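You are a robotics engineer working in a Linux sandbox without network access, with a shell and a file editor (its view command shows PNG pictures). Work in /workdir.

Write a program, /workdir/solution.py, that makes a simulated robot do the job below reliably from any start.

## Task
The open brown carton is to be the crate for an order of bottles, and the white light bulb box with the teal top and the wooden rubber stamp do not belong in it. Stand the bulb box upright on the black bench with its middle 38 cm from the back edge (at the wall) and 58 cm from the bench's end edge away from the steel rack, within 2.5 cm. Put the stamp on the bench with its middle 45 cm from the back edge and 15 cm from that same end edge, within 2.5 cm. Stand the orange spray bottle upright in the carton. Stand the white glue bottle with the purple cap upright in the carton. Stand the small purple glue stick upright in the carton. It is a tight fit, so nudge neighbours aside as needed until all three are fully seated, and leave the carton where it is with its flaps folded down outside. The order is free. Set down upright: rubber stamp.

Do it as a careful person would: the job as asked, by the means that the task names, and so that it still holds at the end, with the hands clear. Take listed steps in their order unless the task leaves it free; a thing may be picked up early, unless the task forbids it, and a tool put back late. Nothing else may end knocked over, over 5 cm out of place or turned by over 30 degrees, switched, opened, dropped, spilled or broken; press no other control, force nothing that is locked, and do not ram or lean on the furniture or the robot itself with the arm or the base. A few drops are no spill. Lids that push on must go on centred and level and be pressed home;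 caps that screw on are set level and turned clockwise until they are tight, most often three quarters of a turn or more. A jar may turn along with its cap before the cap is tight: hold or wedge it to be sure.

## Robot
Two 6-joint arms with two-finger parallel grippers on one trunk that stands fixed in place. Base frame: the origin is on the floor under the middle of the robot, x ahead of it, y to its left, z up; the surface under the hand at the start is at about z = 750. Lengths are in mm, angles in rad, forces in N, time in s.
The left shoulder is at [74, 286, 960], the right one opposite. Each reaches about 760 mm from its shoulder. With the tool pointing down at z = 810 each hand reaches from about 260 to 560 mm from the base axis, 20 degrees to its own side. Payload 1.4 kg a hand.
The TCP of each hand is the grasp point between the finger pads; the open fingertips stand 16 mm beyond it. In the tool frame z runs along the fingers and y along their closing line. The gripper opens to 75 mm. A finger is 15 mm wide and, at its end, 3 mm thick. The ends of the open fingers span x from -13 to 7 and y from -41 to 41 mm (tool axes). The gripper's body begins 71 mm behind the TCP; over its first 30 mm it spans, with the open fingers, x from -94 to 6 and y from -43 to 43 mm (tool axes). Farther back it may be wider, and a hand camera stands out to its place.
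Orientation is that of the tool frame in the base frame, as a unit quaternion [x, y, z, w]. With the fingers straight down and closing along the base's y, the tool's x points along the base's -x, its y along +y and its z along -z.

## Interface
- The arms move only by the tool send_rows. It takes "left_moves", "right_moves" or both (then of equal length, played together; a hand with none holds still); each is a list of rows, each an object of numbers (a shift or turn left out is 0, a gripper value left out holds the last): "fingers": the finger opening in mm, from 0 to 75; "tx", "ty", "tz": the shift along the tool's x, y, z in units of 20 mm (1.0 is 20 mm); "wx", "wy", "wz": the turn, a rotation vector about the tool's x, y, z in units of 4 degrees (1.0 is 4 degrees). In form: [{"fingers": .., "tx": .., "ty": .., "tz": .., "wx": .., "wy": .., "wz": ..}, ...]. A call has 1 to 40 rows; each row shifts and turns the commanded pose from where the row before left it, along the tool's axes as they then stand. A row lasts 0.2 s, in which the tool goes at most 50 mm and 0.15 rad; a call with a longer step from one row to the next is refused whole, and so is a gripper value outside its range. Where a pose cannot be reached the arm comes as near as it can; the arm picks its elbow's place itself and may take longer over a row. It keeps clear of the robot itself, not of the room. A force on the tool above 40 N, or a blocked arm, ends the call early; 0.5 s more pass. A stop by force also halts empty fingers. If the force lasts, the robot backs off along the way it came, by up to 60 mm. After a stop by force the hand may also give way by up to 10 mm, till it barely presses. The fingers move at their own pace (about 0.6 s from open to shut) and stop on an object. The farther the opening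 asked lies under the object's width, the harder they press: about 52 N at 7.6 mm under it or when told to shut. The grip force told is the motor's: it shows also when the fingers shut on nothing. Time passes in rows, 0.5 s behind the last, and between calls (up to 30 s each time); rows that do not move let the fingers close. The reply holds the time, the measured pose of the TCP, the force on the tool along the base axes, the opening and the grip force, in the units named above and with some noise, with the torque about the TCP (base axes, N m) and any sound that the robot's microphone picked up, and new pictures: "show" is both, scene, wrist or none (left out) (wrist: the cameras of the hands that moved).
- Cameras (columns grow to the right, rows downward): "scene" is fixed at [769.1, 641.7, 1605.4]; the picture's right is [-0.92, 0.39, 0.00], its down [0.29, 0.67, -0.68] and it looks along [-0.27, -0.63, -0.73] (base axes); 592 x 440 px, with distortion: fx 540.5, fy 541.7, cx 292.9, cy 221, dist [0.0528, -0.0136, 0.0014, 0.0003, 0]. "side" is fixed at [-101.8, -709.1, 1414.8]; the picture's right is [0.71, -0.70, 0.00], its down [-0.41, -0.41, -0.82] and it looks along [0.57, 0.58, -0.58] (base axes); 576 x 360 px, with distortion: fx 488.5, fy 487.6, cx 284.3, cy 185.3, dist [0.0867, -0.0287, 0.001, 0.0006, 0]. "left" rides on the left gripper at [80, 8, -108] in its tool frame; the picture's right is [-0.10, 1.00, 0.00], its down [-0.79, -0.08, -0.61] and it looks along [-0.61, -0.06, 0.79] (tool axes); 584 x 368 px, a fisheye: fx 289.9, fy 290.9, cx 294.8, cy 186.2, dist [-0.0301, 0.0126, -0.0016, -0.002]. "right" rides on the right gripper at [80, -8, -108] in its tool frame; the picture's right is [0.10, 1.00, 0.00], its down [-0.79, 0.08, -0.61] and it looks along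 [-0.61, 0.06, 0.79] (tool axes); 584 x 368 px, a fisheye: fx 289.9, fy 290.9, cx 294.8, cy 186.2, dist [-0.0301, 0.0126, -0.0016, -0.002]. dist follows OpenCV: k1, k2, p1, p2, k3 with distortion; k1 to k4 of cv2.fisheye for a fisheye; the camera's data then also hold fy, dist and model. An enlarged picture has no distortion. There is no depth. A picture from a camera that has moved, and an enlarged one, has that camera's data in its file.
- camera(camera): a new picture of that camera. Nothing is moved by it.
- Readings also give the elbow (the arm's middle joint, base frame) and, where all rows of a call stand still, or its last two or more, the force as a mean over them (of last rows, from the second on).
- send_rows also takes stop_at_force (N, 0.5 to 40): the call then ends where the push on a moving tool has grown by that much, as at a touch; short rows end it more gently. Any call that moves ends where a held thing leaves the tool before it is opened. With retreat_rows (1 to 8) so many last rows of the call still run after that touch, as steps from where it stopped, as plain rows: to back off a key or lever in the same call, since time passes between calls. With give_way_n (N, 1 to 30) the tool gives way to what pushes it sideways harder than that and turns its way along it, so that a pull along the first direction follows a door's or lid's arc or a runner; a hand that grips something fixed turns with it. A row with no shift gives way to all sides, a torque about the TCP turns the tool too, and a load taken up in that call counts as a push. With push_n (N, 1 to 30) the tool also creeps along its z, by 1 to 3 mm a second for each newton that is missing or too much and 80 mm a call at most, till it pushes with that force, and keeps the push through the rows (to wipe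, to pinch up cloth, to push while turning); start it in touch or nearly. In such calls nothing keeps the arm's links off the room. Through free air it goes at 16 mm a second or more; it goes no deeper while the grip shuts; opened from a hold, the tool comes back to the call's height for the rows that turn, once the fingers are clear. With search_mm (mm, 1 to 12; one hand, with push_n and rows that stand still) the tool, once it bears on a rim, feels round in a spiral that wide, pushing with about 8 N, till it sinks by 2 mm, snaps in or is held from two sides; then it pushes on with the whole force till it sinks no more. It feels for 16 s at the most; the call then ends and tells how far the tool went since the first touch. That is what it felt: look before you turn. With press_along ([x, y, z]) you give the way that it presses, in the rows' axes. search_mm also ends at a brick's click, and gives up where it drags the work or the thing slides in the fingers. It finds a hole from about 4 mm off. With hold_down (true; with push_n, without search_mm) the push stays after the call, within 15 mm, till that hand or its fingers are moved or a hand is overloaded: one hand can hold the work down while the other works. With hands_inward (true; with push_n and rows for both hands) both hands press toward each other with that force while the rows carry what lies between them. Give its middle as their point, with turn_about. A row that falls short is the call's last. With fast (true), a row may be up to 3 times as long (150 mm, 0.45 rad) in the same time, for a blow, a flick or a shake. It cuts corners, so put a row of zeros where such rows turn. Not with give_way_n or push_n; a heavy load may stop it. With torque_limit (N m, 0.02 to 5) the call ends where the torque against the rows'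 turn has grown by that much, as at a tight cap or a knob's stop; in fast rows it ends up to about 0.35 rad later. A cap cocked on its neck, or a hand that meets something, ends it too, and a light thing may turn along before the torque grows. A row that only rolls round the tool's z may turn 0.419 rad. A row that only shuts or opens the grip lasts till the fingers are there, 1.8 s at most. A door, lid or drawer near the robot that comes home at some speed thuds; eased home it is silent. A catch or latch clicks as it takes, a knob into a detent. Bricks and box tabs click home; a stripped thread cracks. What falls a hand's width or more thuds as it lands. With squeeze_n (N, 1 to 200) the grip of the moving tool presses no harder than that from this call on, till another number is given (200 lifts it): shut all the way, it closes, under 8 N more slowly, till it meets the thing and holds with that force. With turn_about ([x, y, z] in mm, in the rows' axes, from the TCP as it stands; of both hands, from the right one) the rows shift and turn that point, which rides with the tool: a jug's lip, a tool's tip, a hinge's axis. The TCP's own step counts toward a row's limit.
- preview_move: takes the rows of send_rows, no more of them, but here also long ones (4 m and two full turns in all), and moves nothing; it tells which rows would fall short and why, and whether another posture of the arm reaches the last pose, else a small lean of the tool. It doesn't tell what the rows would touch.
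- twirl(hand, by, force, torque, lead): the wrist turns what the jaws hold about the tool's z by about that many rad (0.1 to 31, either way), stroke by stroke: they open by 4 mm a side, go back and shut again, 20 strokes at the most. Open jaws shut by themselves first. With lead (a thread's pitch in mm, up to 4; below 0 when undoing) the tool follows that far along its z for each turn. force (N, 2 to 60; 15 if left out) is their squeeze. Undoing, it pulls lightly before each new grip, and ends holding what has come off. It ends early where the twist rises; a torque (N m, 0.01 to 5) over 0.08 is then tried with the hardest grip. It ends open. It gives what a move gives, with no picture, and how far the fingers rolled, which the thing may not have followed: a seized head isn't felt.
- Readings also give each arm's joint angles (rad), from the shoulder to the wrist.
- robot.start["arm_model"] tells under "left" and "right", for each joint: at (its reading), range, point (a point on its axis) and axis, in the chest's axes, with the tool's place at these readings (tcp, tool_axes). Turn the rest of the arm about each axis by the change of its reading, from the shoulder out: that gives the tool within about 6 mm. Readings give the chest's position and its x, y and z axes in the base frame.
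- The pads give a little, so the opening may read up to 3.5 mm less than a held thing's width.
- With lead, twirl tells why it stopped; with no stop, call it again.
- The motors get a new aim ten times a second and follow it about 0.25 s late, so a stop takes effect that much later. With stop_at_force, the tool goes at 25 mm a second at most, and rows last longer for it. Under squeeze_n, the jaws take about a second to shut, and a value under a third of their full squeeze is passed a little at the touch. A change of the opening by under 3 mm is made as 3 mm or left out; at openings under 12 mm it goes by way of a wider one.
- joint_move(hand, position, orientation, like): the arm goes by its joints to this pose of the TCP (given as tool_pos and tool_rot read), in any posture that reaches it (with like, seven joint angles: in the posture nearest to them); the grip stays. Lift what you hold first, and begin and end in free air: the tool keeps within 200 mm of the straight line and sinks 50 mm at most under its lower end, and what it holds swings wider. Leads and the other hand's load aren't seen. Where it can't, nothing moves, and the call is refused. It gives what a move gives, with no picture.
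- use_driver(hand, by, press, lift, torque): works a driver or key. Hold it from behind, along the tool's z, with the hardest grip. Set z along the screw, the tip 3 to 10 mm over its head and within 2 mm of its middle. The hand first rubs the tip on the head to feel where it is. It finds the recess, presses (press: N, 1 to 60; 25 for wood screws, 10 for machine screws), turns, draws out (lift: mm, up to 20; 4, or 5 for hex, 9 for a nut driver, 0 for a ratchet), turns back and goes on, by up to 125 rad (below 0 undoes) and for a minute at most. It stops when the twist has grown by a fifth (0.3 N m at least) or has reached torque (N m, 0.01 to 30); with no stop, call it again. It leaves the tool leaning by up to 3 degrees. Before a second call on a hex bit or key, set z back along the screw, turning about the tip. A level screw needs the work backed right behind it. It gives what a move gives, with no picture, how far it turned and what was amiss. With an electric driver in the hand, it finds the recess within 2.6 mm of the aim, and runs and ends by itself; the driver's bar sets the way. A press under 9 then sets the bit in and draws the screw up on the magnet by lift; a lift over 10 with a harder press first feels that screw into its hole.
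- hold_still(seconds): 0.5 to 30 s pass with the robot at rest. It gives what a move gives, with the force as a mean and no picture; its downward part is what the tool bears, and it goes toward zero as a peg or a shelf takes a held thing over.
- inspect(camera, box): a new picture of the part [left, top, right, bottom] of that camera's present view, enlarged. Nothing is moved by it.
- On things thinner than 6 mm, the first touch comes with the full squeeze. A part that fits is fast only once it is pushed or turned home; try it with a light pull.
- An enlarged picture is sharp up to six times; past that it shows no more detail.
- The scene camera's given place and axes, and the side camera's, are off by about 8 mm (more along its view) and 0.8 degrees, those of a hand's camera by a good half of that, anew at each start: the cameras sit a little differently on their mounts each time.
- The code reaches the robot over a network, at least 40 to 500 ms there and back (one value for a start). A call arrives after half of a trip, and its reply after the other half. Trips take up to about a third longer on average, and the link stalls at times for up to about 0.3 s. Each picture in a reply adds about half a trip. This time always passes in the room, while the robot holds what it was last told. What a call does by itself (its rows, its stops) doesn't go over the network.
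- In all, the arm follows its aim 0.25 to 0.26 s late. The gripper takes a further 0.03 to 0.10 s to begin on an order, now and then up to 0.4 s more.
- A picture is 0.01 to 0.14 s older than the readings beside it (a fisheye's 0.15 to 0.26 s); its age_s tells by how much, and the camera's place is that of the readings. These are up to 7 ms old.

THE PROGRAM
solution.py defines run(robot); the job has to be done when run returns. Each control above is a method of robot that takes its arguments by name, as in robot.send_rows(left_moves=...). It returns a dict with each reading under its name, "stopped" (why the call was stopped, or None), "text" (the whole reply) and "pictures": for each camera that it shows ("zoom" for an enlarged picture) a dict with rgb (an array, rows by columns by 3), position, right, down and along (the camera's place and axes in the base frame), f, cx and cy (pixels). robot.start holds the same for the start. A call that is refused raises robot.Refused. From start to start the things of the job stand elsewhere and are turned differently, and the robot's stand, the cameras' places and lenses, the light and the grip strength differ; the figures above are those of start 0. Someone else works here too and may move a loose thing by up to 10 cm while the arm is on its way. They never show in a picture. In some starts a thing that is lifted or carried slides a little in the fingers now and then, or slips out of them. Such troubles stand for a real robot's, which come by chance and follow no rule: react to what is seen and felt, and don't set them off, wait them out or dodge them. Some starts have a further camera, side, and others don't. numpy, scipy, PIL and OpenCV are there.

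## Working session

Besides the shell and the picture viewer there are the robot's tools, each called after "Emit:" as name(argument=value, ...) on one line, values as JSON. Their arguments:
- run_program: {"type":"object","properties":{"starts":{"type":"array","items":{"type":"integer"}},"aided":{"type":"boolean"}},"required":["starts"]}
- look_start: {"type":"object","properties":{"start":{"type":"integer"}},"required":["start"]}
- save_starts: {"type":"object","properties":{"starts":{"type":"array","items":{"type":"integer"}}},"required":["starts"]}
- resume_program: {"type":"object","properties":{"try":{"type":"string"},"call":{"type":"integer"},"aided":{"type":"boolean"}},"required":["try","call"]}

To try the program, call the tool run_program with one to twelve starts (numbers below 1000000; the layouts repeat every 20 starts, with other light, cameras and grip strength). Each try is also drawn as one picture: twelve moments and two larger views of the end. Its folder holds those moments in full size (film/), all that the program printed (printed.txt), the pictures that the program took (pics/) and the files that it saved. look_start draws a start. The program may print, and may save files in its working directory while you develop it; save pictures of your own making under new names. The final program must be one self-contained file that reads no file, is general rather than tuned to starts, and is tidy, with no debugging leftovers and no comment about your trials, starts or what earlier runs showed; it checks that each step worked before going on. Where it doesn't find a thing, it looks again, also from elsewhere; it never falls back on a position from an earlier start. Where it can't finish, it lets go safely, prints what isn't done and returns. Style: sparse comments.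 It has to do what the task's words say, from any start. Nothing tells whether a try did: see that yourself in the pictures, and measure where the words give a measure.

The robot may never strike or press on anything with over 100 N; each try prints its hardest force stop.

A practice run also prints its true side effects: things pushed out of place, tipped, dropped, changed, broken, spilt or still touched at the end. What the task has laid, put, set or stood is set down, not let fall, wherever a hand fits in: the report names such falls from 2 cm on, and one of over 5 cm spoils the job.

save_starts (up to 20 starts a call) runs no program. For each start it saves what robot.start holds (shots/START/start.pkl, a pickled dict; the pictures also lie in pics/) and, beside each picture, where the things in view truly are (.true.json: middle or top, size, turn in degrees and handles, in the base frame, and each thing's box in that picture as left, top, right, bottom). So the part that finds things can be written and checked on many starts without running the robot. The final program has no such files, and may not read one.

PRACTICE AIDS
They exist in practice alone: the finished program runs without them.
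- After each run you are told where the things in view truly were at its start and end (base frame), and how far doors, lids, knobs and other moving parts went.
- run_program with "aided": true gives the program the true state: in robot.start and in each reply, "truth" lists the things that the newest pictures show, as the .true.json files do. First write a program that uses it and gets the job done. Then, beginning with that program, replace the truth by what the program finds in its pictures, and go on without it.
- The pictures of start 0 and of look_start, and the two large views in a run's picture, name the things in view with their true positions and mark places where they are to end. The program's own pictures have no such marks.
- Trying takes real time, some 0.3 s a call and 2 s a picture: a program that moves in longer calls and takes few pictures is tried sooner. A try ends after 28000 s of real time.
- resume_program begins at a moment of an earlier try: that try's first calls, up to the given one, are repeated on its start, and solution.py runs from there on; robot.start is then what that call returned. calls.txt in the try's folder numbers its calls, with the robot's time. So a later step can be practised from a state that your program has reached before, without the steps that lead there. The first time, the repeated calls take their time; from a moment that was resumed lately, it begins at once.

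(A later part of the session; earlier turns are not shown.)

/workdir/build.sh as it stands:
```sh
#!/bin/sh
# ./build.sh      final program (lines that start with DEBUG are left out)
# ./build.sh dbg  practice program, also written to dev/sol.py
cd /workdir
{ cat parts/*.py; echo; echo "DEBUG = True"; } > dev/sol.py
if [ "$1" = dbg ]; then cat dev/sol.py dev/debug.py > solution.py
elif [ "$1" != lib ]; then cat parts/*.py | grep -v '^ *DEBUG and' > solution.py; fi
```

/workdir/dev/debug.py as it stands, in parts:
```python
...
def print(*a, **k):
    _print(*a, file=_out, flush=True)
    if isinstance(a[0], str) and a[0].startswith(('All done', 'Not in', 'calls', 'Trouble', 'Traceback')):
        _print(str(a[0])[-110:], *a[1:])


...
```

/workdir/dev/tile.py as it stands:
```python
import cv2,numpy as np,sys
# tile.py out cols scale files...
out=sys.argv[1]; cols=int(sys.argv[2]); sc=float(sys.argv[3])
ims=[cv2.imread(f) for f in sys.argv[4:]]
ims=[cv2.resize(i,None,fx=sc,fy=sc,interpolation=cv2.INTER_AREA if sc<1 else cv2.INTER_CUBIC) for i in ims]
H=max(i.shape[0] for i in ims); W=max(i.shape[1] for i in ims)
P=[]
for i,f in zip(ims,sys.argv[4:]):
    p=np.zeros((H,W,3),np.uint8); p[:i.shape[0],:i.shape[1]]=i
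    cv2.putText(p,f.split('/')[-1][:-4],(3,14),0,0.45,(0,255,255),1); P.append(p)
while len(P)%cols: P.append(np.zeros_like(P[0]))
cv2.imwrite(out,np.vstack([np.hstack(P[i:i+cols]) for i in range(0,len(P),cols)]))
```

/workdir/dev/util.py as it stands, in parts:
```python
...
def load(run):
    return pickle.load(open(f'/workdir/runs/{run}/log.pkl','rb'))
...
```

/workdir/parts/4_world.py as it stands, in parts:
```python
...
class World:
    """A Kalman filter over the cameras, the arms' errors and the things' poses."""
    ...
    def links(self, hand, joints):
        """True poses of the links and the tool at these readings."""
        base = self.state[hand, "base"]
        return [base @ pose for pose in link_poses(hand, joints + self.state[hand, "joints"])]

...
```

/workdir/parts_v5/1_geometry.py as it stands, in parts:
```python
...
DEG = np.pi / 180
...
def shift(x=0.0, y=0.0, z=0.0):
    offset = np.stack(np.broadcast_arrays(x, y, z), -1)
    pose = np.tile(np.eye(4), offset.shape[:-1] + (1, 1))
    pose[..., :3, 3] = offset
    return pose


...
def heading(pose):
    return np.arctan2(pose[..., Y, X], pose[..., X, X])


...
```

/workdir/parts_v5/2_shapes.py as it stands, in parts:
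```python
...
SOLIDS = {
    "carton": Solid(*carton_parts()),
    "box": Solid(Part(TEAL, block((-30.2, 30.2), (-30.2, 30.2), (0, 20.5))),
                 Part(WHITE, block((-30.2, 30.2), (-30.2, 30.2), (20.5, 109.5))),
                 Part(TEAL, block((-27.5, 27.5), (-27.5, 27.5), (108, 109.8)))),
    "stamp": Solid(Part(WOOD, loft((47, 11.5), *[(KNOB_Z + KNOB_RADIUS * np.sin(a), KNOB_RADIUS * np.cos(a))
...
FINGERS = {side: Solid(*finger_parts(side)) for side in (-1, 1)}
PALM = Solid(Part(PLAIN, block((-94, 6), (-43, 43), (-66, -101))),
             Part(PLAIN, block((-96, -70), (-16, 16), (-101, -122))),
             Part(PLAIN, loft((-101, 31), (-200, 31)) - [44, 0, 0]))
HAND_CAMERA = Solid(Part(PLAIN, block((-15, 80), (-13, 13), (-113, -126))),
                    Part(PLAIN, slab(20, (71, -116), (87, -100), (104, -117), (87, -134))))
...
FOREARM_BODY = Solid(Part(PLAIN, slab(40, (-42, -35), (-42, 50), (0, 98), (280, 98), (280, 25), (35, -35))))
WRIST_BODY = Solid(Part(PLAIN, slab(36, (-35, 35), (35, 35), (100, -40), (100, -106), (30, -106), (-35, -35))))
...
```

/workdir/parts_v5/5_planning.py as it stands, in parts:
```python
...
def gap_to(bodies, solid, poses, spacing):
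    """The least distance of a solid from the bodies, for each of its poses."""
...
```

```bash
cd /workdir && cat parts/5_planning.py
```

```text
# ---------------------------------------------------------------- planning

RANDOM = np.random.default_rng(0)
ANY_WAY = np.arange(0, 360, 15)
OPEN = 75.0
LEAVE_SPARE = 7.5
TRANSIT_GAP = 24.0
HOPELESS = 20.0
JOINT_SWEEP = np.array([500, 500, 400, 280, 220, 130])


def grips_at(height, width, azimuths, tilts, cost=0.0, ahead=0.0, back=0.0, rolls=(0,)):
    azimuth, tilt, roll = combinations(*[np.array(angles) * DEG for angles in (azimuths, tilts, rolls)])
    poses = turn(Z, azimuth) @ shift(ahead, 0, height) @ pointing(0.0, tilt) @ turn(Z, roll) @ shift(z=-back)
    return poses, np.full(len(poses), width), cost + 0.5 * np.minimum((tilt - 0.4) ** 2, 2) + abs(roll)


ACROSS, ENDWAYS, SLANTS = (0, 180), (90, 270), [*range(-160, -10, 10), *range(20, 161, 10)]
GRIPS = {
    "box": [grips_at(height, 60.4, ANY_WAY[::6], range(-70, 91, 5), cost + abs(ahead) / 40, ahead)
            for height, cost in ((88, 0), (98, 0.4), (103, 1.2)) for ahead in range(-12, 13, 6)],
    "stamp": [grips_at(KNOB_Z, 2 * KNOB_RADIUS, ANY_WAY, [*range(-10, 66, 5), -50, -60, 75, 90], cost, back=back)
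              for back, cost in ((0, 0), (4, 0.3), (8, 1.4))],
    "stick": [grips_at(height, 25, ANY_WAY, range(-72, 89, 8), cost, back=back)
              for height, back, cost in ((76, 0, 0), (86, 0, 0.3), (84, 10, 1.5))],
    "glue": [grips_at(141, 29.2, ANY_WAY, range(-80, 89, 8), back=3),
             grips_at(75, 66.4, ENDWAYS, range(-80, 91, 10), 1.0, back=4)],
    "spray": [grips_at(209, 23.2, ACROSS, range(-20, 81, 5)),
              grips_at(147, 27, ANY_WAY, (-85, -75, -65, 65, 75, 85), 3.0)],
}
FALLEN_GRIPS = {
    "box": [grips_at(height, 60.4, range(skew, 360 + skew, 90), SLANTS, abs(skew) / 8, back=8)
            for height in (20, 55, 88) for skew in (-12, 0, 12)],
    "stamp": [grips_at(KNOB_Z, 2 * KNOB_RADIUS, ANY_WAY, SLANTS, back=8, rolls=(-30, 0, 30)),
              grips_at(10, 60.6, ENDWAYS, SLANTS, back=8)],
    "stick": [grips_at(height, 25, ANY_WAY, SLANTS, (back - 8) / 4, back=back)
              for height in (20, 50, 80) for back in (8, 12)],
    "glue": [grips_at(141, 29.2, ANY_WAY, SLANTS, back=5),
             *[grips_at(height, 66.4, ENDWAYS, SLANTS, 1.0, back=6) for height in (30, 75)]],
    "spray": [grips_at(147, 27, ANY_WAY, SLANTS, 3.0)],
}


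def grips_for(name, pose):
    """Poses of the tool in the thing's frame, the thing's width there, and how little each is liked."""
    kinds = GRIPS[name] if lean(pose) < 45 * DEG else GRIPS[name] + FALLEN_GRIPS[name]
    grips, widths, liking = map(np.concatenate, zip(*kinds))
    downward = (pose @ grips)[:, Z, Z] < 0.1
    return grips[downward], widths[downward], liking[downward]


def opening_for(width, spare):
    return np.minimum(width + 2 * spare, OPEN)


def tightness(gap):
    return np.exp((6 - np.maximum(gap, -20)) / 2.5)


def strain(joints):
    room = joint_room(joints)
    awkward = 0.1 * (joints[..., 0] ** 2 + (joints[..., 4] - np.pi / 2) ** 2)
    return np.where(room > 0.05, np.exp((0.08 - room) / 0.06) + awkward, np.inf)


def gap_to(bodies, solid, poses, spacing):
    """The least distance of a solid from the bodies, for each of its poses."""
    flat = poses.reshape(-1, 4, 4)
    gap, skin = np.full(len(flat), FAR), solid.skin(spacing).astype(np.float32)
    radius = norm(solid.high - solid.low) / 2
    for other, place in bodies:
        local = (inverse(place) @ flat).astype(np.float32)
        centre = apply(local, solid.centre[None])[:, 0]
        away = norm(np.maximum(0, np.maximum(other.low - centre, centre - other.high)))
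        near = np.nonzero(away < radius + FAR)[0]
        for first in range(0, len(near), 300):
            some = near[first:first + 300]
            gap[some] = np.minimum(gap[some], other.distance(apply(local[some], skin)).min(-1))
    return gap.reshape(poses.shape[:-2])


def hand_gap(bodies, tools, opening):
    fingers = [gap_to(bodies, finger, tools @ shift(y=side * opening / 2), 5) for side, finger in FINGERS.items()]
    return np.min([*fingers, gap_to(bodies, PALM, tools, 10) - 1, gap_to(bodies, HAND_CAMERA, tools, 8) - 2], 0)


def slab_to(height):
    return Solid(Part(PLAIN, block((-500, 2000), (-2000, 2000), (0, height)))), np.eye(4)


def sample(costs, count):
    """Indices of cheap entries, picked loosely so that they differ."""
    order = np.argsort(costs + 0.5 * RANDOM.exponential(size=len(costs)))[:count]
    return order[costs[order] < 2 * HOPELESS]


def along(way, start, end):
    """The steps of a way between two distances from its beginning, which it may pass."""
    way = np.vstack([-way[1] * [1, 1, 1, 0, 0, 0], way])
    run = norm(way[:, :3]) * np.sign(np.arange(len(way)) - 0.5)
    return np.stack([np.interp(np.linspace(start, end, 12), run, column) for column in way.T], 1)


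def length_of(way):
    return norm(way[-1, :3])


@dataclass
class Stop:
    """Where a thing is taken or left, and the ways out from there: without it, and with it."""
    cost: float
    pose: np.ndarray
    opening: float
    bare: np.ndarray
    laden: np.ndarray


@dataclass
class Plan:
    cost: float
    name: str
    hand: str
    grip: np.ndarray
    width: float
    take: Stop
    leave: Stop
    parks: bool = False


class Planner:
    """Grips, ways and routes for one arm, and for the thing it is to move."""

    def __init__(self, world, hand, fixtures, name=None):
        self.world, self.hand, self.name = world, hand, name
        self.things = [(SOLIDS[other], pose) for other, pose in world.things.items() if other != name]
        fallen = name in world.state and lean(world.state[name]) > 45 * DEG
        self.spare = LEAVE_SPARE if fallen or name == "stamp" else 13.0
        self.bench = slab_to(BENCH_Z + (-4 if fallen else 3))
        self.bodies = self.things + fixtures + [self.bench]
        self.carton = [(CARTON_FILLED, world.state["carton"])] if "carton" in world.state else []

    def arm_gap(self, joints, opening):
        _, fore, wrist, tools = self.world.links(self.hand, joints)
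        return np.min([hand_gap(self.bodies, tools, opening), gap_to(self.bodies, FOREARM_BODY, fore, 25) - 10,
                       gap_to(self.bodies, WRIST_BODY, wrist, 25) - 10], 0)

    def lifts(self, poses, height, swing, count):
        """Steps up from each pose that let the thing's top lean toward the arm at the end."""
        outward = unit((poses[..., :3, 3] - arm_base(self.hand)) * [1, 1, 0])
        part = np.linspace(0, 1, count)[:, None]
        spin = np.cross(outward, [0, 0, 1])[..., None, :] * swing * DEG * part ** 2
        return np.concatenate([np.broadcast_to(part * [0, 0, height], spin.shape), spin], -1)

    def reach_cost(self, poses, grips):
        """A first rating, by the joints alone, of holding the thing at a pose and above it."""
        height = np.where(self.world.in_carton(poses[..., :3, 3]), CARTON_RIM + 15, 45)
        raised = shift(z=height) @ nudge(poses, self.lifts(poses, 0, 12, 2)[..., 1, :])
        strains = sum(strain(self.world.joints(self.hand, pose @ grips)) for pose in (poses, raised))
        return strains + self.sag_cost(poses, grips)

    def sag_cost(self, poses, grips):
        """A load held far out from the wrist and the shoulder bends the arm too much."""
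        thing = THINGS[self.name]
        load = apply(poses, np.array([[0, 0, thing.balance_z]]))[..., 0, :2]
        wrist = apply(poses @ grips, -WRIST_TO_TCP[None])[..., 0, :2]
        sag = thing.weight * (norm(load - wrist) ** 2 / STIFFNESS[-1]
                              + 1.4 * norm(load - arm_base(self.hand)[:2]) ** 2 / STIFFNESS[0])
        return (sag / 42) ** 6

    def bare_way(self, tool, opening, own=()):
        """The best way out for the open hand, and its cost."""
        back, part = -tool[:3, Z], np.array([0, 0.1, 0.22, 0.36, 0.55, 0.75, 1])[:, None]
        ways = np.array([part * [*unit(way) * length, 0, 0, 0] for length in (65, 110)
                         for way in (back, back + [0, 0, 1], back + [0, 0, 9])])
        tools = nudge(tool, ways)
        joints = self.world.joints(self.hand, tools)
        gaps, own_gaps = self.arm_gap(joints, opening), hand_gap(own, tools, opening)
        costs = (strain(joints).max(1) + 0.7 * tightness(gaps.min(1)) + tightness(gaps).mean(1)
                 + tightness(own_gaps.min(1)) + tightness(np.minimum(gaps, own_gaps)[:, -1] - 12)
                 + 0.002 * norm(ways[:, -1]))
        return ways[costs.argmin()], costs.min()

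    def laden_way(self, pose, grip, width):
        """The best way out with the thing in the hand, and its cost."""
        ways = np.array([self.lifts(pose, height, swing, 9) for height, swing in
                         ((50, 0), (55, 12), (145, 0), (147, 6), (150, 12), (155, 22))])
        poses, solid = nudge(pose, ways), SOLIDS[self.name]
        joints = self.world.joints(self.hand, poses @ grip)
        gaps, own_gaps = self.arm_gap(joints, width), gap_to(self.things, solid, shift(z=10) @ poses, 6)
        own_gaps = np.where(own_gaps > own_gaps[:, :1] - 1, np.maximum(own_gaps, 10), own_gaps)
        end_gaps = np.minimum(gaps[:, -1], gap_to(self.things + self.carton, solid, poses[:, -1], 6))
        costs = (strain(joints).max(1) + 0.5 * tightness(gaps.min(1)) + tightness(own_gaps.min(1))
                 + tightness(end_gaps - 12) + self.sag_cost(poses, grip).max(1)
                 + 150 * norm(ways[:, -1, 3:]) / ways[:, -1, Z] + 0.001 * ways[:, -1, Z])
        return ways[costs.argmin()], costs.min()

    def stop(self, pose, grip, width, spare, cost=0.0):
        opening = opening_for(width, spare)
        bare, bare_cost = self.bare_way(pose @ grip, opening, [(SOLIDS[self.name], pose)])
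        laden, laden_cost = self.laden_way(pose, grip, width)
        return Stop(cost + bare_cost + laden_cost, pose, opening, bare, laden)

    def grip_costs(self):
        """A first rating of each grip on the thing as it lies."""
        pose = self.world.state[self.name]
        grips, widths, liking = grips_for(self.name, pose)
        costs, openings = liking + self.reach_cost(pose, grips), opening_for(widths, self.spare)
        able = np.isfinite(costs)
        costs[able] += tightness(self.arm_gap(self.world.joints(self.hand, pose @ grips[able]), openings[able]))
        costs[able] += tightness(hand_gap([(SOLIDS[self.name], np.eye(4))], grips[able], openings[able]))
        return costs

    def likely_pairs(self, grips, widths, grip_costs, targets, target_costs, count):
        """Promising pairs of a grip and a target, with a first rating."""
        grip, target = combinations(np.nonzero(grip_costs < HOPELESS)[0], np.nonzero(target_costs < HOPELESS)[0])
        keep = sample((grip_costs[grip] + target_costs[target]) / 8, 12000)
        grip, target = grip[keep], target[keep]
        costs = grip_costs[grip] + target_costs[target] + self.reach_cost(targets[target], grips[grip])
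        keep = sample(costs / 3, 600)
        grip, target = grip[keep], target[keep]
        joints = self.world.joints(self.hand, targets[target] @ grips[grip])
        costs = costs[keep] + tightness(self.arm_gap(joints, opening_for(widths[grip], LEAVE_SPARE)))
        keep = sample(costs, count)
        return grip[keep], target[keep], costs[keep]

    def transfers(self, targets, target_costs):
        """Worked-out plans; more are drawn while they turn out much worse than first rated."""
        pose, takes, plans = self.world.state[self.name], {}, []
        (grips, widths, liking), grip_costs = grips_for(self.name, pose), self.grip_costs()
        for _ in range(4):
            *pairs, ratings = self.likely_pairs(grips, widths, grip_costs, targets, target_costs, 14)
            for grip, target in zip(*pairs):
                if grip not in takes:
                    takes[grip] = self.stop(pose, grips[grip], widths[grip], self.spare, liking[grip])
                    grip_costs[grip] = takes[grip].cost
                if grip_costs[grip] < 3 * HOPELESS:
                    leave = self.stop(targets[target], grips[grip], widths[grip], LEAVE_SPARE, target_costs[target])
                    plans.append(Plan(takes[grip].cost + leave.cost, self.name, self.hand, grips[grip],
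                                      widths[grip], takes[grip], leave))
            if not len(ratings) or any(plan.cost < ratings.min() + 4 for plan in plans):
                break
        return plans

    def leaves(self, grip, width, targets, target_costs):
        for target in self.likely_pairs(grip[None], np.array([width]), np.zeros(1), targets, target_costs, 16)[1]:
            yield self.stop(targets[target], grip, width, LEAVE_SPARE, target_costs[target])

    def onward_costs(self, poses, targets, target_costs):
        """A first rating of moving the thing between each of these poses and the best of the targets."""
        grips, widths, liking = grips_for(self.name, poses[0])
        liking = liking + tightness(hand_gap([self.bench], poses[0] @ grips, widths))
        grip, _, costs = self.likely_pairs(grips, widths, liking, targets, target_costs, 40)
        return (self.reach_cost(poses[:, None], grips[grip]) + costs).min(1, initial=np.inf)

    def transit_gap(self, joints, opening, grip):
        gap = self.arm_gap(joints, opening)
        if grip is None:
            return gap
        poses = self.world.links(self.hand, joints)[-1] @ inverse(grip)
        return np.minimum(gap, gap_to(self.bodies + self.carton, SOLIDS[self.name], poses, 10))

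    def leeway(self, poses, grip, width):
        """The least room that the arm and the held thing have at these poses."""
        joints = self.world.joints(self.hand, poses @ grip)
        if joint_room(joints).min() < 0:
            return -FAR
        own_gaps = gap_to(self.things, SOLIDS[self.name], shift(z=10) @ poses, 6)
        return min(self.arm_gap(joints, width).min(), own_gaps.min())

    def route(self, start, goal, opening, grip=None):
        """Joint angles to pass through on a clear way, or None."""
        ends = np.array([start, goal])
        end_gaps = self.transit_gap(ends, opening, grip)
        end_places = link_poses(self.hand, ends)[-1][:, :3, 3]

        def sag(joints):
            tools = link_poses(self.hand, joints)[-1]
            return np.zeros(len(joints)) if grip is None else self.sag_cost(tools @ inverse(grip), grip)

        def clear(a, b):
            joints = np.linspace(a, b, int(norm((b - a) * JOINT_SWEEP) / 15) + 2)
            away = norm(link_poses(self.hand, joints)[-1][:, None, :3, 3] - end_places)
            needed = np.minimum((end_gaps - 3 + 0.12 * away).min(1), TRANSIT_GAP)
            return (self.transit_gap(joints, opening, grip) >= needed).all()

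        if clear(start, goal):
            return ends
        for scatter, most_sag in ((0.2, 1), (0.3, 1.5), (0.4, 3)):
            detours = RANDOM.normal([0, -0.6, -0.3, 0.4, 0, 0], [1, 0.7, 0.7, 0.8, 0.6, 0.8], (400, 6))
            stops = start + RANDOM.uniform(-0.1, 1.1, (400, 1)) * (goal - start) + scatter * detours
            stops = stops[(joint_room(stops) > 0.1) & (sag(stops) < most_sag * max(sag(ends).max(), 0.7))]
            nodes = np.vstack([ends, stops[self.transit_gap(stops, opening, grip) > TRANSIT_GAP + 3]])
            lengths, passed = norm((nodes[:, None] - nodes) * JOINT_SWEEP) + 60, set()
            for _ in range(120):
                before = dijkstra(lengths, indices=1, return_predecessors=True)[1]
                if before[0] < 0:
                    break
                path = [0]
                while path[-1] != 1:
                    path.append(before[path[-1]])
                for a, b in zip(path, path[1:]):
                    if (a, b) not in passed and not clear(nodes[a], nodes[b]):
                        lengths[a, b] = lengths[b, a] = np.inf
                        break
                    passed.add((a, b))
                else:
                    return nodes[path]
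        return None

    def viewpoints(self, point):
        """Joint angles at which the hand's camera has this point in plain view."""
        offset = point - arm_base(self.hand)
        azimuth, tilt, roll, distance = RANDOM.uniform([-0.8, 0, -1.2, 230], [0.8, 1.1, 1.2, 620], (2500, 4)).T
        tools = pointing(np.arctan2(offset[Y], offset[X]) + azimuth, tilt) @ turn(Z, roll)
        sight = self.world.state[self.hand][:3, 3] + distance[:, None] * [-0.35, 0, 0.94]
        tools[:, :3, 3] = point - apply(tools, sight[:, None])[:, 0]
        joints = self.world.joints(self.hand, tools)
        joints = joints[(joint_room(joints) > 0.12) & (tools[:, X, 3] > 200)]
        return joints[self.arm_gap(joints, OPEN) > TRANSIT_GAP + 3]


def ease_of_taking(world, name):
    """The cost of the best grip with either hand."""
    return min(Planner(world, hand, [], name).grip_costs().min() for hand in SIDES)


def footprints(name, poses):
    """How far the part of a thing that is inside the carton extends in each direction."""
    corners = SOLIDS[name].corners
    return (apply(poses, corners[corners[:, Z] < CARTON_RIM])[..., :2] @ ring(0, 1)[:, :2].T).max(-2)


def crowding(these, those):
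    return tightness((-these[:, None] - np.roll(those, 12, -1)).max(-1) - 1).astype(np.float32)


def carton_slots(world, name):
    """Upright poses in the carton, with their footprints and how tight they are."""
    carton, yaws = world.state["carton"], ANY_WAY[:1] if name == "stick" else ANY_WAY[:12]
    u, v, yaw = combinations(np.arange(-68, 69, 4), np.arange(-32, 33, 4), yaws * DEG)
    poses = shift(u, v, CARTON_FLOOR) @ turn(Z, yaw)
    extents = footprints(name, poses)
    costs = tightness(np.tile(CARTON_INSIDE, 2) - extents[:, ::6]).sum(1)
    for other, pose in world.things.items():
        if other not in (name, "carton") and world.packed(other):
            costs += crowding(extents, footprints(other, inverse(carton) @ pose[None]))[:, 0]
    keep = sample(costs, 450 if name == "stick" else 250)
    return carton @ poses[keep], extents[keep], costs[keep]


def turned(poses, costs, yaws):
    """Each pose at each of these further turns about its upright axis."""
    return (poses[:, None] @ turn(Z, yaws * DEG)).reshape(-1, 4, 4), np.repeat(costs, len(yaws))


def packing_targets(world, name, later):
    """Poses in the carton, rated also by the room they leave for the bottles that come later."""
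    poses, extents, costs = carton_slots(world, name)
    ahead, before = np.zeros((len(poses), 1), np.float32), None
    for other in later:
        slots, other_extents, other_costs = carton_slots(world, other)
        both, source = turned(slots, other_costs, ANY_WAY[::12])[0], world.state[other][None]
        reach = np.min([Planner(world, hand, [], other).onward_costs(both, source, np.zeros(1)) for hand in SIDES], 0)
        other_costs = other_costs + np.minimum(reach.reshape(-1, 2).min(1), 4)
        mutual = 0 if before is None else crowding(before, other_extents)
        ahead = (ahead[..., None] + mutual).min(1, initial=np.inf) + crowding(extents, other_extents) + other_costs
        ahead, before = ahead.astype(np.float32), other_extents
    ahead = ahead.min(1, initial=1e6)
    return turned(poses, costs + ahead - ahead.min(initial=1e6), ANY_WAY if name == "stick" else ANY_WAY[::12])


def parking_targets(world, name, clutter, upright):
    """Poses on bare bench, away from its front edge, from the other things and from the goals."""
    bench, (depth, aside) = world.bench, combinations(np.arange(90, 500, 30), np.arange(80, 950, 30))
    spots = bench @ shift(depth - BENCH_DEPTH, -aside)
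    others = [(SOLIDS[other], pose) for other, pose in world.things.items() if other != name]
    goals = [(SOLIDS[other], bench @ goal) for other, goal in GOALS.items() if other != name]
    gaps = gap_to(others + goals + clutter + [(RACK, bench)], ELBOW_ROOM, spots, 15)
    free, pose = gaps > (0 if upright else 35), world.state[name]
    costs = (FAR - gaps) / 40 + norm(spots[:, :3, 3] - pose[:3, 3]) / 600 + np.maximum(150 - depth, 0) / 100
    poses, costs = turned(spots[free], costs[free], ANY_WAY[::2])
    return poses if upright else poses @ max(lying(name), key=lambda side: side[Z, :3] @ pose[Z, :3]), costs
```

```bash
cd /workdir/runs/017_start934573/pics && python ../../../dev/tile.py ../../../t.png 4 0.75 343_side.png 344_left.png 350_zoom.png 352_left.png 354_side.png 357_zoom.png 358_zoom.png 359_left.png 361_zoom.png 362_zoom.png 363_left.png 367_zoom.png 368_zoom.png 369_left.png 373_zoom.png 374_zoom.png; sed -n '318,375p' ../calls.txt | tr '\n' ';'
```

```text
318 624.0 s camera;319 624.2 s camera;320 630.1 s send_rows;321 631.4 s send_rows;322 631.6 s inspect;323 631.8 s inspect;324 632.1 s camera;325 635.7 s send_rows;326 635.9 s inspect;327 636.1 s inspect;328 636.4 s camera;329 639.5 s send_rows;330 641.0 s send_rows;331 647.7 s send_rows;332 647.8 s inspect;333 648.1 s inspect;334 648.4 s camera;335 654.2 s send_rows;336 658.1 s send_rows;337 658.2 s inspect;338 658.5 s inspect;339 658.7 s camera;340 661.0 s send_rows;341 661.2 s inspect;342 661.4 s inspect;343 661.7 s camera;344 665.2 s send_rows;345 665.4 s inspect;346 665.6 s inspect;347 665.9 s camera;348 669.6 s send_rows;349 669.7 s inspect;350 670.0 s inspect;351 670.2 s camera;352 672.6 s send_rows;353 674.1 s send_rows;354 674.3 s inspect;355 674.6 s inspect;356 674.8 s camera;357 676.4 s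 send_rows;358 678.2 s send_rows;359 682.9 s send_rows;360 683.1 s inspect;361 683.3 s inspect;362 683.5 s camera;363 692.5 s send_rows;364 694.2 s send_rows;365 694.3 s camera;366 694.6 s camera;367 694.9 s camera;368 695.1 s camera;369 707.0 s send_rows;370 707.2 s camera;371 707.5 s camera;372 707.7 s camera;373 714.9 s send_rows;374 725.9 s send_rows;375 728.0 s send_rows;
```

View /workdir/t.png

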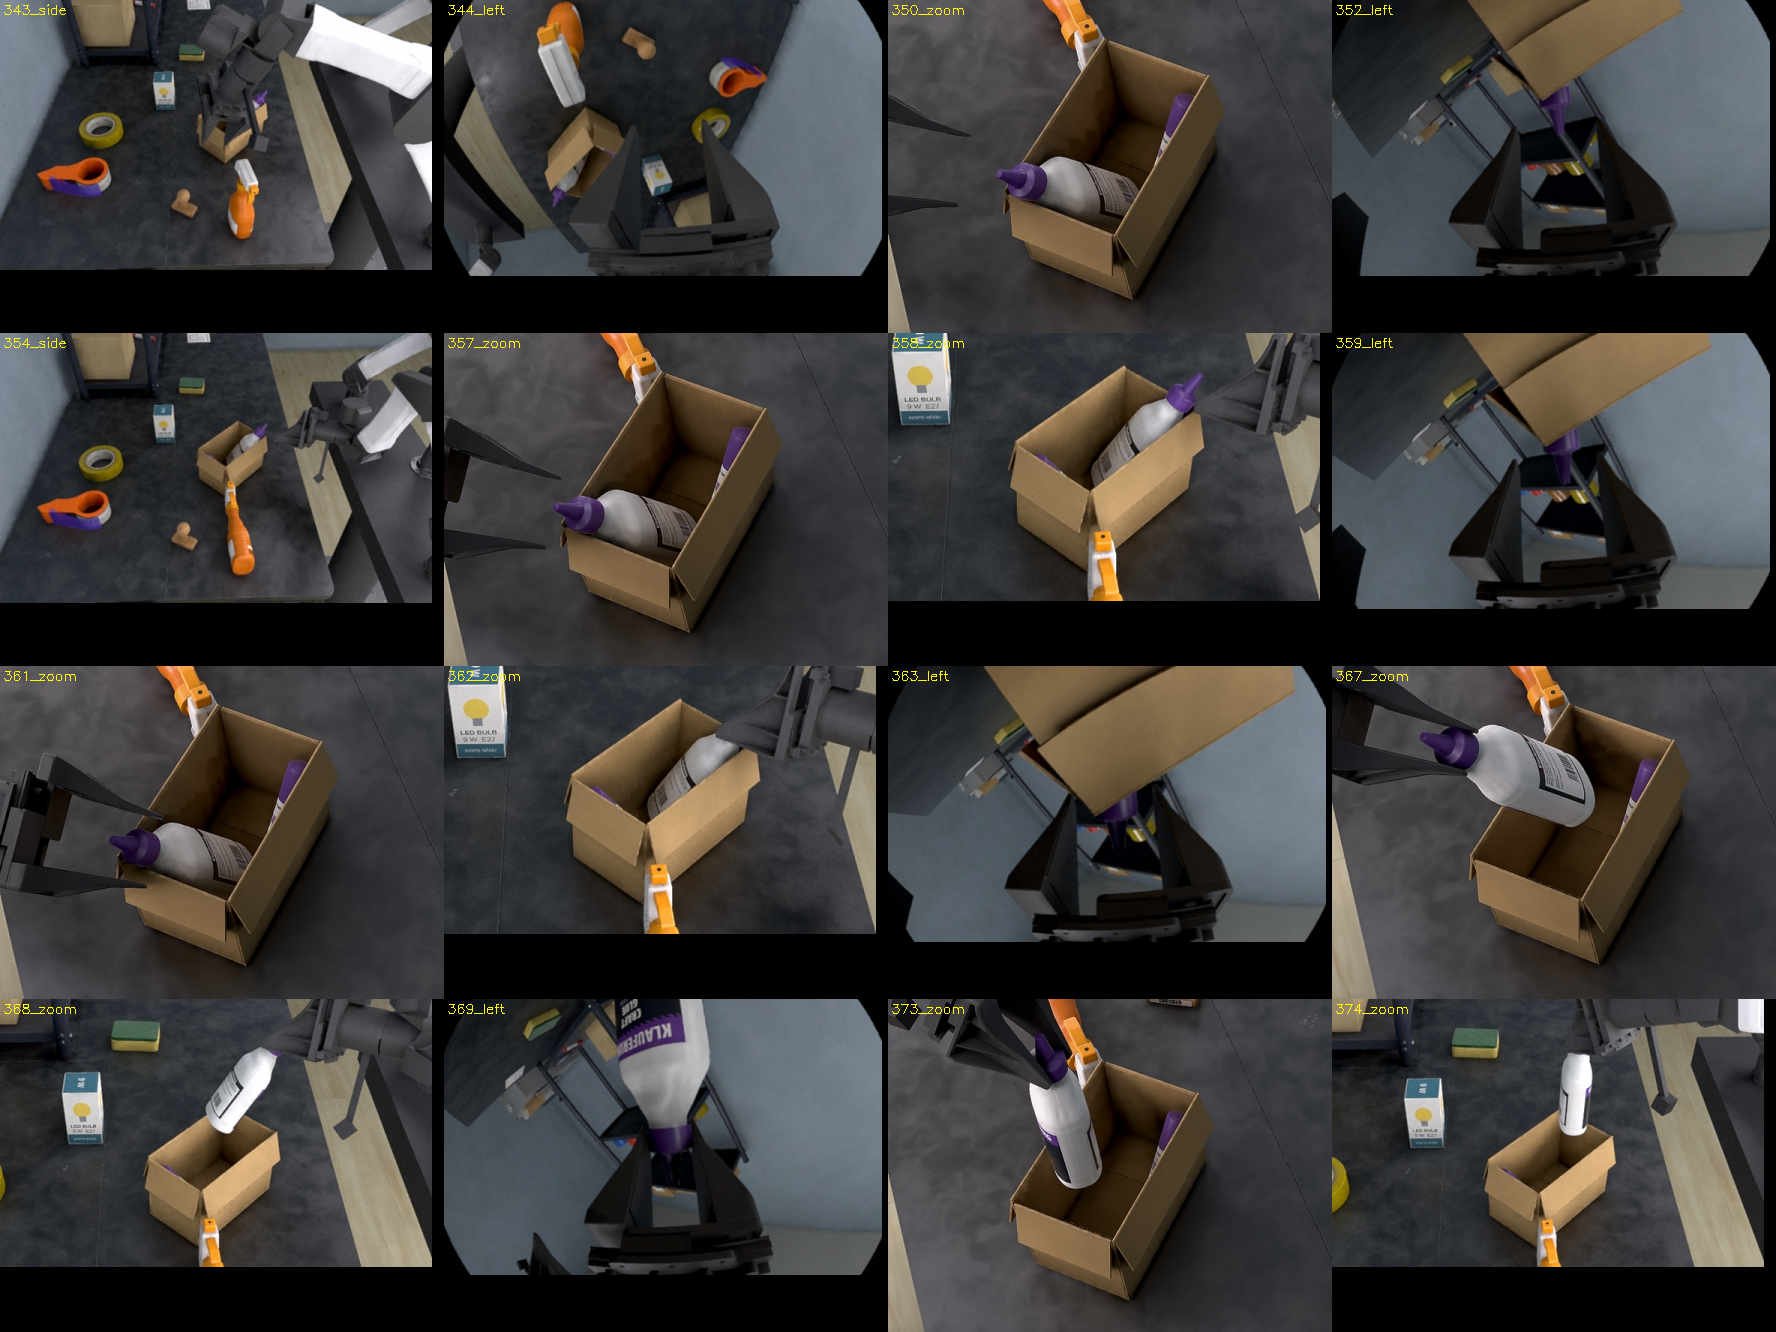

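```bash
cd /workdir/runs/017_start934573 && sed -n '305,320p' calls.txt; cd /workdir; sed -n '/^FINGERS/,$p' parts/2_shapes.py | head -60; grep -n "PALM\b.*=\|HAND_CAMERA =" -A6 parts/2_shapes.py | head -40
```

```text
305 570.8 s camera
306 578.8 s send_rows
307 588.2 s send_rows
308 588.4 s camera
309 588.6 s camera
310 588.9 s camera
311 597.7 s send_rows
312 609.7 s send_rows
313 618.3 s send_rows
314 622.6 s send_rows
315 622.7 s inspect
316 623.0 s inspect
317 623.3 s camera
318 624.0 s camera
319 624.2 s camera
320 630.1 s send_rows
FINGERS = {side: Solid(*finger_parts(side)) for side in (-1, 1)}
PALM = Solid(Part(PLAIN, block((-94, 6), (-43, 43), (-66, -101))),
             Part(PLAIN, block((-96, -70), (-16, 16), (-101, -122))),
             Part(PLAIN, loft((-101, 31), (-200, 31)) - [44, 0, 0]))
HAND_CAMERA = Solid(Part(PLAIN, block((-15, 80), (-13, 13), (-113, -126))),
                    Part(PLAIN, slab(20, (71, -116), (87, -100), (104, -117), (87, -134))))
UPPER_ARM_BODY = Solid(Part(PLAIN, block((-42, 42), (-42, 42), (-45, 300))))
FOREARM_BODY = Solid(Part(PLAIN, slab(40, (-42, -35), (-42, 50), (0, 98), (280, 98), (280, 25), (35, -35))))
WRIST_BODY = Solid(Part(PLAIN, slab(36, (-35, 35), (35, 35), (100, -40), (100, -106), (30, -106), (-35, -35))))
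TRUNK = (Solid(Part(PLAIN, block((-80, 160), (-450, 450), (800, 853)))),
         Solid(Part(PLAIN, block((-115, -5), (-55, 55), (850, 1900)))),
         *[Solid(Part(PLAIN, block((15, 105), (255 * side, 345 * side), (850, 1000)))) for side in (-1, 1)])

# The bench's frame: the origin is the corner between the back edge and the free end edge.
BENCH_DEPTH = 800.0
RACK = Solid(Part(PLAIN, block((-350, 0), (-1500, -790), (0, 1000))))
WALL = Solid(Part(PLAIN, block((0, 100), (-2000, 1000), (0, 1500))))
GOALS = {"box": shift(-380, -580), "stamp": shift(-450, -150)}
ELBOW_ROOM = Solid(Part(PLAIN, loft((0, 75), (100, 75))))
BOTTLES = ("stick", "glue", "spray")


172:PALM = Solid(Part(PLAIN, block((-94, 6), (-43, 43), (-66, -101))),
173-             Part(PLAIN, block((-96, -70), (-16, 16), (-101, -122))),
174-             Part(PLAIN, loft((-101, 31), (-200, 31)) - [44, 0, 0]))
175:HAND_CAMERA = Solid(Part(PLAIN, block((-15, 80), (-13, 13), (-113, -126))),
176-                    Part(PLAIN, slab(20, (71, -116), (87, -100), (104, -117), (87, -134))))
177-UPPER_ARM_BODY = Solid(Part(PLAIN, block((-42, 42), (-42, 42), (-45, 300))))
178-FOREARM_BODY = Solid(Part(PLAIN, slab(40, (-42, -35), (-42, 50), (0, 98), (280, 98), (280, 25), (35, -35))))
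179-WRIST_BODY = Solid(Part(PLAIN, slab(36, (-35, 35), (35, 35), (100, -40), (100, -106), (30, -106), (-35, -35))))
180-TRUNK = (Solid(Part(PLAIN, block((-80, 160), (-450, 450), (800, 853)))),
181-         Solid(Part(PLAIN, block((-115, -5), (-55, 55), (850, 1900)))),
```

```bash
cd /workdir && cat > solution.py <<'E'
import pickle
def run(robot):
    s = dict(robot.start)
    s["views"] = {c: robot.camera(camera=c)["pictures"][c] for c in ("side", "scene", "left")}
    pickle.dump(s, open("moment.pkl", "wb"))
    print(s["text"][:200], s.get("left_joint angles"))
E
```

```text
(no output)
```

Emit:
resume_program(try="017_start934573", call=313, aided=true)

```text
start 934573: the program ran to its end; ended at 619 s after 3 calls; force stops 0; side effects: spray tipped; glue was dropped, not set down; picture: runs/020_start934573/film.png
truly, at the start (base frame, mm): light bulb box middle [452.0, -128.0, 808.0], turned -90.0 degrees; black bench top top [760.0, -110.0, 750.0], turned -90.0 degrees; rubber stamp middle [501.0, -79.0, 792.0], turned -90.0 degrees; small spray bottle middle [462.0, 205.0, 862.0], turned -78.0 degrees; glue bottle middle [412.0, -248.0, 837.0], turned 5.0 degrees; glue stick middle [607.0, -471.0, 798.0], turned 83.0 degrees; order carton front flap middle [414.0, -166.0, 843.0], turned to 255.0 degrees (shut 0.0, open 125.0); order carton left flap middle [439.0, -59.0, 846.0], turned to 255.0 degrees (shut 0.0, open 125.0); small spray bottle trigger middle [456.0, 235.0, 930.0], turned to -0.0 degrees (shut 0.0, open 20.0); order carton right flap middle [521.0, -141.0, 846.0], turned to 255.0 degrees (shut 0.0, open 125.0); order carton middle [480.0, -100.0, 810.0], turned -45.0 degrees; order carton back flap middle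 [546.0, -34.0, 843.0], turned to 255.0 degrees (shut 0.0, open 125.0)
truly, at the end (base frame, mm): light bulb box middle [676.0, -278.0, 805.0], turned 90.0 degrees; black bench top top [760.0, -110.0, 750.0], turned -90.0 degrees; rubber stamp middle [603.0, 149.0, 789.0], turned -30.0 degrees; small spray bottle middle [471.0, 134.0, 799.0], turned 83.0 degrees; glue bottle middle [416.0, -129.0, 836.0], turned -85.0 degrees; glue stick middle [522.0, -92.0, 801.0], turned -93.0 degrees; small spray bottle trigger middle [477.0, 66.0, 829.0], turned to -0.0 degrees (shut 0.0, open 20.0); order carton left flap middle [424.0, -64.0, 846.0], turned to 255.0 degrees (shut 0.0, open 125.0); order carton back flap middle [531.0, -38.0, 843.0], turned to 255.0 degrees (shut 0.0, open 125.0); order carton middle [465.0, -104.0, 810.0], turned -45.0 degrees; order carton right flap middle [507.0, -145.0, 846.0], turned to 254.9 degrees (shut 0.0, open 125.0); order carton front flap middle [400.0, -171.0, 843.0], turned to 255.0 degrees (shut 0.0, open 125.0); tape dispenser hub spring middle [852.0, 14.0, 770.0], slid to 1.1 (shut 0.0, open 3.0); spent tape roll middle [852.0, 49.0, 769.0], turned -23.0 degrees
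truly, parts that move: order carton front flap turns from 0 (shut) to 125 (open) degrees: 255 at the start, 255 to 255 on the way, 255 at the end; order carton left flap turns from 0 (shut) to 125 (open) degrees: 255 at the start, 255 to 255 on the way, 255 at the end; small spray bottle trigger turns from 0 (shut) to 20 (open) degrees: -0 at the start, -0 to -0 on the way, -0 at the end; order carton right flap turns from 0 (shut) to 125 (open) degrees: 255 at the start, 254.9 to 255 on the way, 254.9 at the end; order carton back flap turns from 0 (shut) to 125 (open) degrees: 255 at the start, 255 to 255 on the way, 255 at the end; tape dispenser hub spring slides from 0 (shut) to 3 (open) mm: 1.1 at the start, 1.1 to 1.1 on the way, 1.1 at the end; tape dispenser guard turns from 10 (shut) to 80 (open) degrees: 0 at the start, 0 to 0 on the way, 0 at the end; tape dispenser roller turns from 0 (shut) to 360 (open) degrees: -0 at the start, -0 to -0 on the way, -0 at the end
t: 618.3
left_tool_pos: [451.7, 15.8, 943.2]
left_tool_rot: [0.441, 0.674, 0.124, 0.579]
left_wrist_force: [0.7, -0.3, 1.5]
left_moment: [0.08, 0.03, 0.05]
left_grip_width: 55.2
left_grasp_force: 0.2
 [0.822, 0.288, 0.0, 2.246, -0.628, 2.002, -0.646]
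```

Emit:
resume_program(try="017_start934573", call=311, aided=true)

```text
start 934573: the program ran to its end; ended at 599 s after 3 calls; force stops 0; side effects: glue was dropped, not set down; picture: runs/021_start934573/film.png
truly, at the start (base frame, mm): light bulb box middle [452.0, -128.0, 808.0], turned -90.0 degrees; black bench top top [760.0, -110.0, 750.0], turned -90.0 degrees; rubber stamp middle [501.0, -79.0, 792.0], turned -90.0 degrees; small spray bottle middle [462.0, 205.0, 862.0], turned -78.0 degrees; glue bottle middle [412.0, -248.0, 837.0], turned 5.0 degrees; glue stick middle [607.0, -471.0, 798.0], turned 83.0 degrees; order carton front flap middle [414.0, -166.0, 843.0], turned to 255.0 degrees (shut 0.0, open 125.0); order carton left flap middle [439.0, -59.0, 846.0], turned to 255.0 degrees (shut 0.0, open 125.0); small spray bottle trigger middle [456.0, 235.0, 930.0], turned to -0.0 degrees (shut 0.0, open 20.0); order carton right flap middle [521.0, -141.0, 846.0], turned to 255.0 degrees (shut 0.0, open 125.0); order carton middle [480.0, -100.0, 810.0], turned -45.0 degrees; order carton back flap middle [546.0, -34.0, 843.0], turned to 255.0 degrees (shut 0.0, open 125.0)
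truly, at the end (base frame, mm): light bulb box middle [676.0, -278.0, 805.0], turned 90.0 degrees; black bench top top [760.0, -110.0, 750.0], turned -90.0 degrees; rubber stamp middle [603.0, 149.0, 789.0], turned -30.0 degrees; small spray bottle middle [462.0, 205.0, 862.0], turned -78.0 degrees; glue bottle middle [416.0, -129.0, 836.0], turned -85.0 degrees; glue stick middle [522.0, -92.0, 801.0], turned -93.0 degrees; small spray bottle trigger middle [456.0, 235.0, 930.0], turned to -0.0 degrees (shut 0.0, open 20.0); order carton front flap middle [400.0, -171.0, 843.0], turned to 255.0 degrees (shut 0.0, open 125.0); order carton right flap middle [507.0, -145.0, 846.0], turned to 254.9 degrees (shut 0.0, open 125.0); order carton left flap middle [424.0, -64.0, 846.0], turned to 255.0 degrees (shut 0.0, open 125.0); order carton middle [465.0, -104.0, 810.0], turned -45.0 degrees
truly, parts that move: order carton front flap turns from 0 (shut) to 125 (open) degrees: 255 at the start, 255 to 255 on the way, 255 at the end; order carton left flap turns from 0 (shut) to 125 (open) degrees: 255 at the start, 255 to 255 on the way, 255 at the end; small spray bottle trigger turns from 0 (shut) to 20 (open) degrees: -0 at the start, -0 to -0 on the way, -0 at the end; order carton right flap turns from 0 (shut) to 125 (open) degrees: 255 at the start, 254.9 to 255 on the way, 254.9 at the end; order carton back flap turns from 0 (shut) to 125 (open) degrees: 255 at the start, 255 to 255 on the way, 255 at the end; tape dispenser hub spring slides from 0 (shut) to 3 (open) mm: 1.1 at the start, 1.1 to 1.1 on the way, 1.1 at the end; tape dispenser guard turns from 10 (shut) to 80 (open) degrees: 0 at the start, 0 to 0 on the way, 0 at the end; tape dispenser roller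 turns from 0 (shut) to 360 (open) degrees: -0 at the start, -0 to -0 on the way, -0 at the end
t: 597.7
left_tool_pos: [246.0, 359.7, 1087.1]
left_tool_rot: [0.546, 0.738, 0.102, 0.383]
left_wrist_force: [1.0, -0.2, 1.7]
left_moment: [0.01, 0.05, 0.09]
left_grip_width: 45.2
left_grasp_force: 0. [-0.695, -0.702, 0.0, 1.991, 1.381, 0.878, -1.796]
```

Emit:
resume_program(try="017_start934573", call=314, aided=true)

```text
start 934573: the program ran to its end; ended at 623 s after 3 calls; force stops 0; side effects: spray tipped; glue was dropped, not set down; picture: runs/022_start934573/film.png
truly, at the start (base frame, mm): light bulb box middle [452.0, -128.0, 808.0], turned -90.0 degrees; black bench top top [760.0, -110.0, 750.0], turned -90.0 degrees; rubber stamp middle [501.0, -79.0, 792.0], turned -90.0 degrees; small spray bottle middle [462.0, 205.0, 862.0], turned -78.0 degrees; glue bottle middle [412.0, -248.0, 837.0], turned 5.0 degrees; glue stick middle [607.0, -471.0, 798.0], turned 83.0 degrees; order carton front flap middle [414.0, -166.0, 843.0], turned to 255.0 degrees (shut 0.0, open 125.0); order carton left flap middle [439.0, -59.0, 846.0], turned to 255.0 degrees (shut 0.0, open 125.0); small spray bottle trigger middle [456.0, 235.0, 930.0], turned to -0.0 degrees (shut 0.0, open 20.0); order carton right flap middle [521.0, -141.0, 846.0], turned to 255.0 degrees (shut 0.0, open 125.0); order carton middle [480.0, -100.0, 810.0], turned -45.0 degrees; order carton back flap middle [546.0, -34.0, 843.0], turned to 255.0 degrees (shut 0.0, open 125.0)
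truly, at the end (base frame, mm): light bulb box middle [676.0, -278.0, 805.0], turned 90.0 degrees; black bench top top [760.0, -110.0, 750.0], turned -90.0 degrees; rubber stamp middle [603.0, 149.0, 789.0], turned -30.0 degrees; small spray bottle middle [471.0, 134.0, 799.0], turned 95.0 degrees; order carton top [465.0, -104.0, 754.0], turned -45.0 degrees; glue bottle middle [416.0, -129.0, 836.0], turned -85.0 degrees; glue stick middle [522.0, -92.0, 801.0], turned -93.0 degrees; order carton front flap middle [400.0, -171.0, 843.0], turned to 255.0 degrees (shut 0.0, open 125.0); order carton left flap middle [424.0, -64.0, 846.0], turned to 255.0 degrees (shut 0.0, open 125.0); order carton middle [465.0, -104.0, 810.0], turned -45.0 degrees; order carton right flap middle [507.0, -145.0, 846.0], turned to 254.9 degrees (shut 0.0, open 125.0); order carton back flap middle [531.0, -38.0, 843.0], turned to 255.0 degrees (shut 0.0, open 125.0); small spray bottle trigger middle [477.0, 66.0, 829.0], turned to -0.0 degrees (shut 0.0, open 20.0)
truly, parts that move: order carton front flap turns from 0 (shut) to 125 (open) degrees: 255 at the start, 255 to 255 on the way, 255 at the end; order carton left flap turns from 0 (shut) to 125 (open) degrees: 255 at the start, 255 to 255 on the way, 255 at the end; small spray bottle trigger turns from 0 (shut) to 20 (open) degrees: -0 at the start, -0 to -0 on the way, -0 at the end; order carton right flap turns from 0 (shut) to 125 (open) degrees: 255 at the start, 254.9 to 255 on the way, 254.9 at the end; order carton back flap turns from 0 (shut) to 125 (open) degrees: 255 at the start, 255 to 255 on the way, 255 at the end; tape dispenser hub spring slides from 0 (shut) to 3 (open) mm: 1.1 at the start, 1.1 to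 1.1 on the way, 1.1 at the end
t: 622.6
left_tool_pos: [315.9, -105.8, 898.4]
left_tool_rot: [0.317, 0.662, -0.041, 0.678]
left_wrist_force: [0.6, 0.4, 2.3]
left_moment: [0.11, 0.01, 0.02]
left_grip_width: 55.2
left_grasp_force: 0. [1.271, 0.574, 0.0, 2.309, -1.204, 2.332, -0.311]
```

```bash
cd /workdir && ./build.sh lib; cd dev && export OMP_NUM_THREADS=1 OPENBLAS_NUM_THREADS=1 && python - <<'E'
from util import *
L=load('018_start934573'); e=[x for x in L if x['n']==1][0]
w=World(e['after'],np.zeros((0,0)))
print(w.state['spray'][:3,3], heading(w.state['spray'])/DEG)
a=np.array([-0.695,-0.702,1.991,1.381,0.878,-1.796]); b=np.array([0.822,0.288,2.246,-0.628,2.002,-0.646])
J=np.linspace(a,b,21)
up,fore,wr,tool=w.links('left',J)
S=[(SOLIDS['spray'],w.state['spray'])]
for k in range(21):
    print(k,tool[k,:3,3].round(), 'fing',[gap_to(S,f,tool[k]@shift(y=s*27),5).round() for s,f in FINGERS.items()],'palm',gap_to(S,PALM,tool[k],10).round(),'cam',gap_to(S,HAND_CAMERA,tool[k],8).round(),'wrist',gap_to(S,WRIST_BODY,wr[k],25).round(),'fore',gap_to(S,FOREARM_BODY,fore[k],25).round())
E
```

```text
[459.89 189.69 749.58] -77.76993289160932
0 [ 244.  346. 1079.] fing [np.float64(40.0), np.float64(40.0)] palm 40.0 cam 40.0 wrist 40.0 fore 40.0
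1 [ 263.  354. 1073.] fing [np.float64(40.0), np.float64(40.0)] palm 40.0 cam 40.0 wrist 40.0 fore 40.0
2 [ 283.  360. 1067.] fing [np.float64(40.0), np.float64(40.0)] palm 40.0 cam 40.0 wrist 40.0 fore 40.0
3 [ 305.  363. 1060.] fing [np.float64(40.0), np.float64(40.0)] palm 40.0 cam 40.0 wrist 40.0 fore 40.0
4 [ 327.  362. 1054.] fing [np.float64(40.0), np.float64(40.0)] palm 40.0 cam 40.0 wrist 40.0 fore 40.0
5 [ 349.  358. 1047.] fing [np.float64(40.0), np.float64(40.0)] palm 40.0 cam 40.0 wrist 40.0 fore 40.0
6 [ 372.  350. 1040.] fing [np.float64(40.0), np.float64(40.0)] palm 40.0 cam 40.0 wrist 40.0 fore 40.0
7 [ 394.  339. 1033.] fing [np.float64(40.0), np.float64(40.0)] palm 40.0 cam 40.0 wrist 40.0 fore 40.0
8 [ 414.  325. 1026.] fing [np.float64(40.0), np.float64(40.0)] palm 40.0 cam 40.0 wrist 40.0 fore 40.0
9 [ 433.  308. 1019.] fing [np.float64(40.0), np.float64(40.0)] palm 40.0 cam 40.0 wrist 40.0 fore 40.0
10 [ 450.  288. 1012.] fing [np.float64(24.0), np.float64(40.0)] palm 40.0 cam 40.0 wrist 40.0 fore 40.0
11 [ 464.  265. 1004.] fing [np.float64(5.0), np.float64(40.0)] palm 40.0 cam 40.0 wrist 40.0 fore 40.0
12 [476. 240. 997.] fing [np.float64(-2.0), np.float64(38.0)] palm 39.0 cam 40.0 wrist 40.0 fore 40.0
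13 [485. 214. 989.] fing [np.float64(-8.0), np.float64(36.0)] palm 32.0 cam 40.0 wrist 40.0 fore 40.0
14 [491. 186. 981.] fing [np.float64(-11.0), np.float64(31.0)] palm 27.0 cam 40.0 wrist 40.0 fore 40.0
15 [493. 157. 973.] fing [np.float64(-3.0), np.float64(24.0)] palm 23.0 cam 27.0 wrist 40.0 fore 40.0
16 [492. 127. 965.] fing [np.float64(18.0), np.float64(23.0)] palm 25.0 cam 22.0 wrist 40.0 fore 40.0
17 [488.  98. 957.] fing [np.float64(37.0), np.float64(27.0)] palm 32.0 cam 31.0 wrist 40.0 fore 40.0
18 [480.  69. 949.] fing [np.float64(40.0), np.float64(40.0)] palm 40.0 cam 40.0 wrist 40.0 fore 40.0
19 [469.  40. 940.] fing [np.float64(40.0), np.float64(40.0)] palm 40.0 cam 40.0 wrist 40.0 fore 40.0
20 [455.  13. 932.] fing [np.float64(40.0), np.float64(40.0)] palm 40.0 cam 40.0 wrist 40.0 fore 40.0
```

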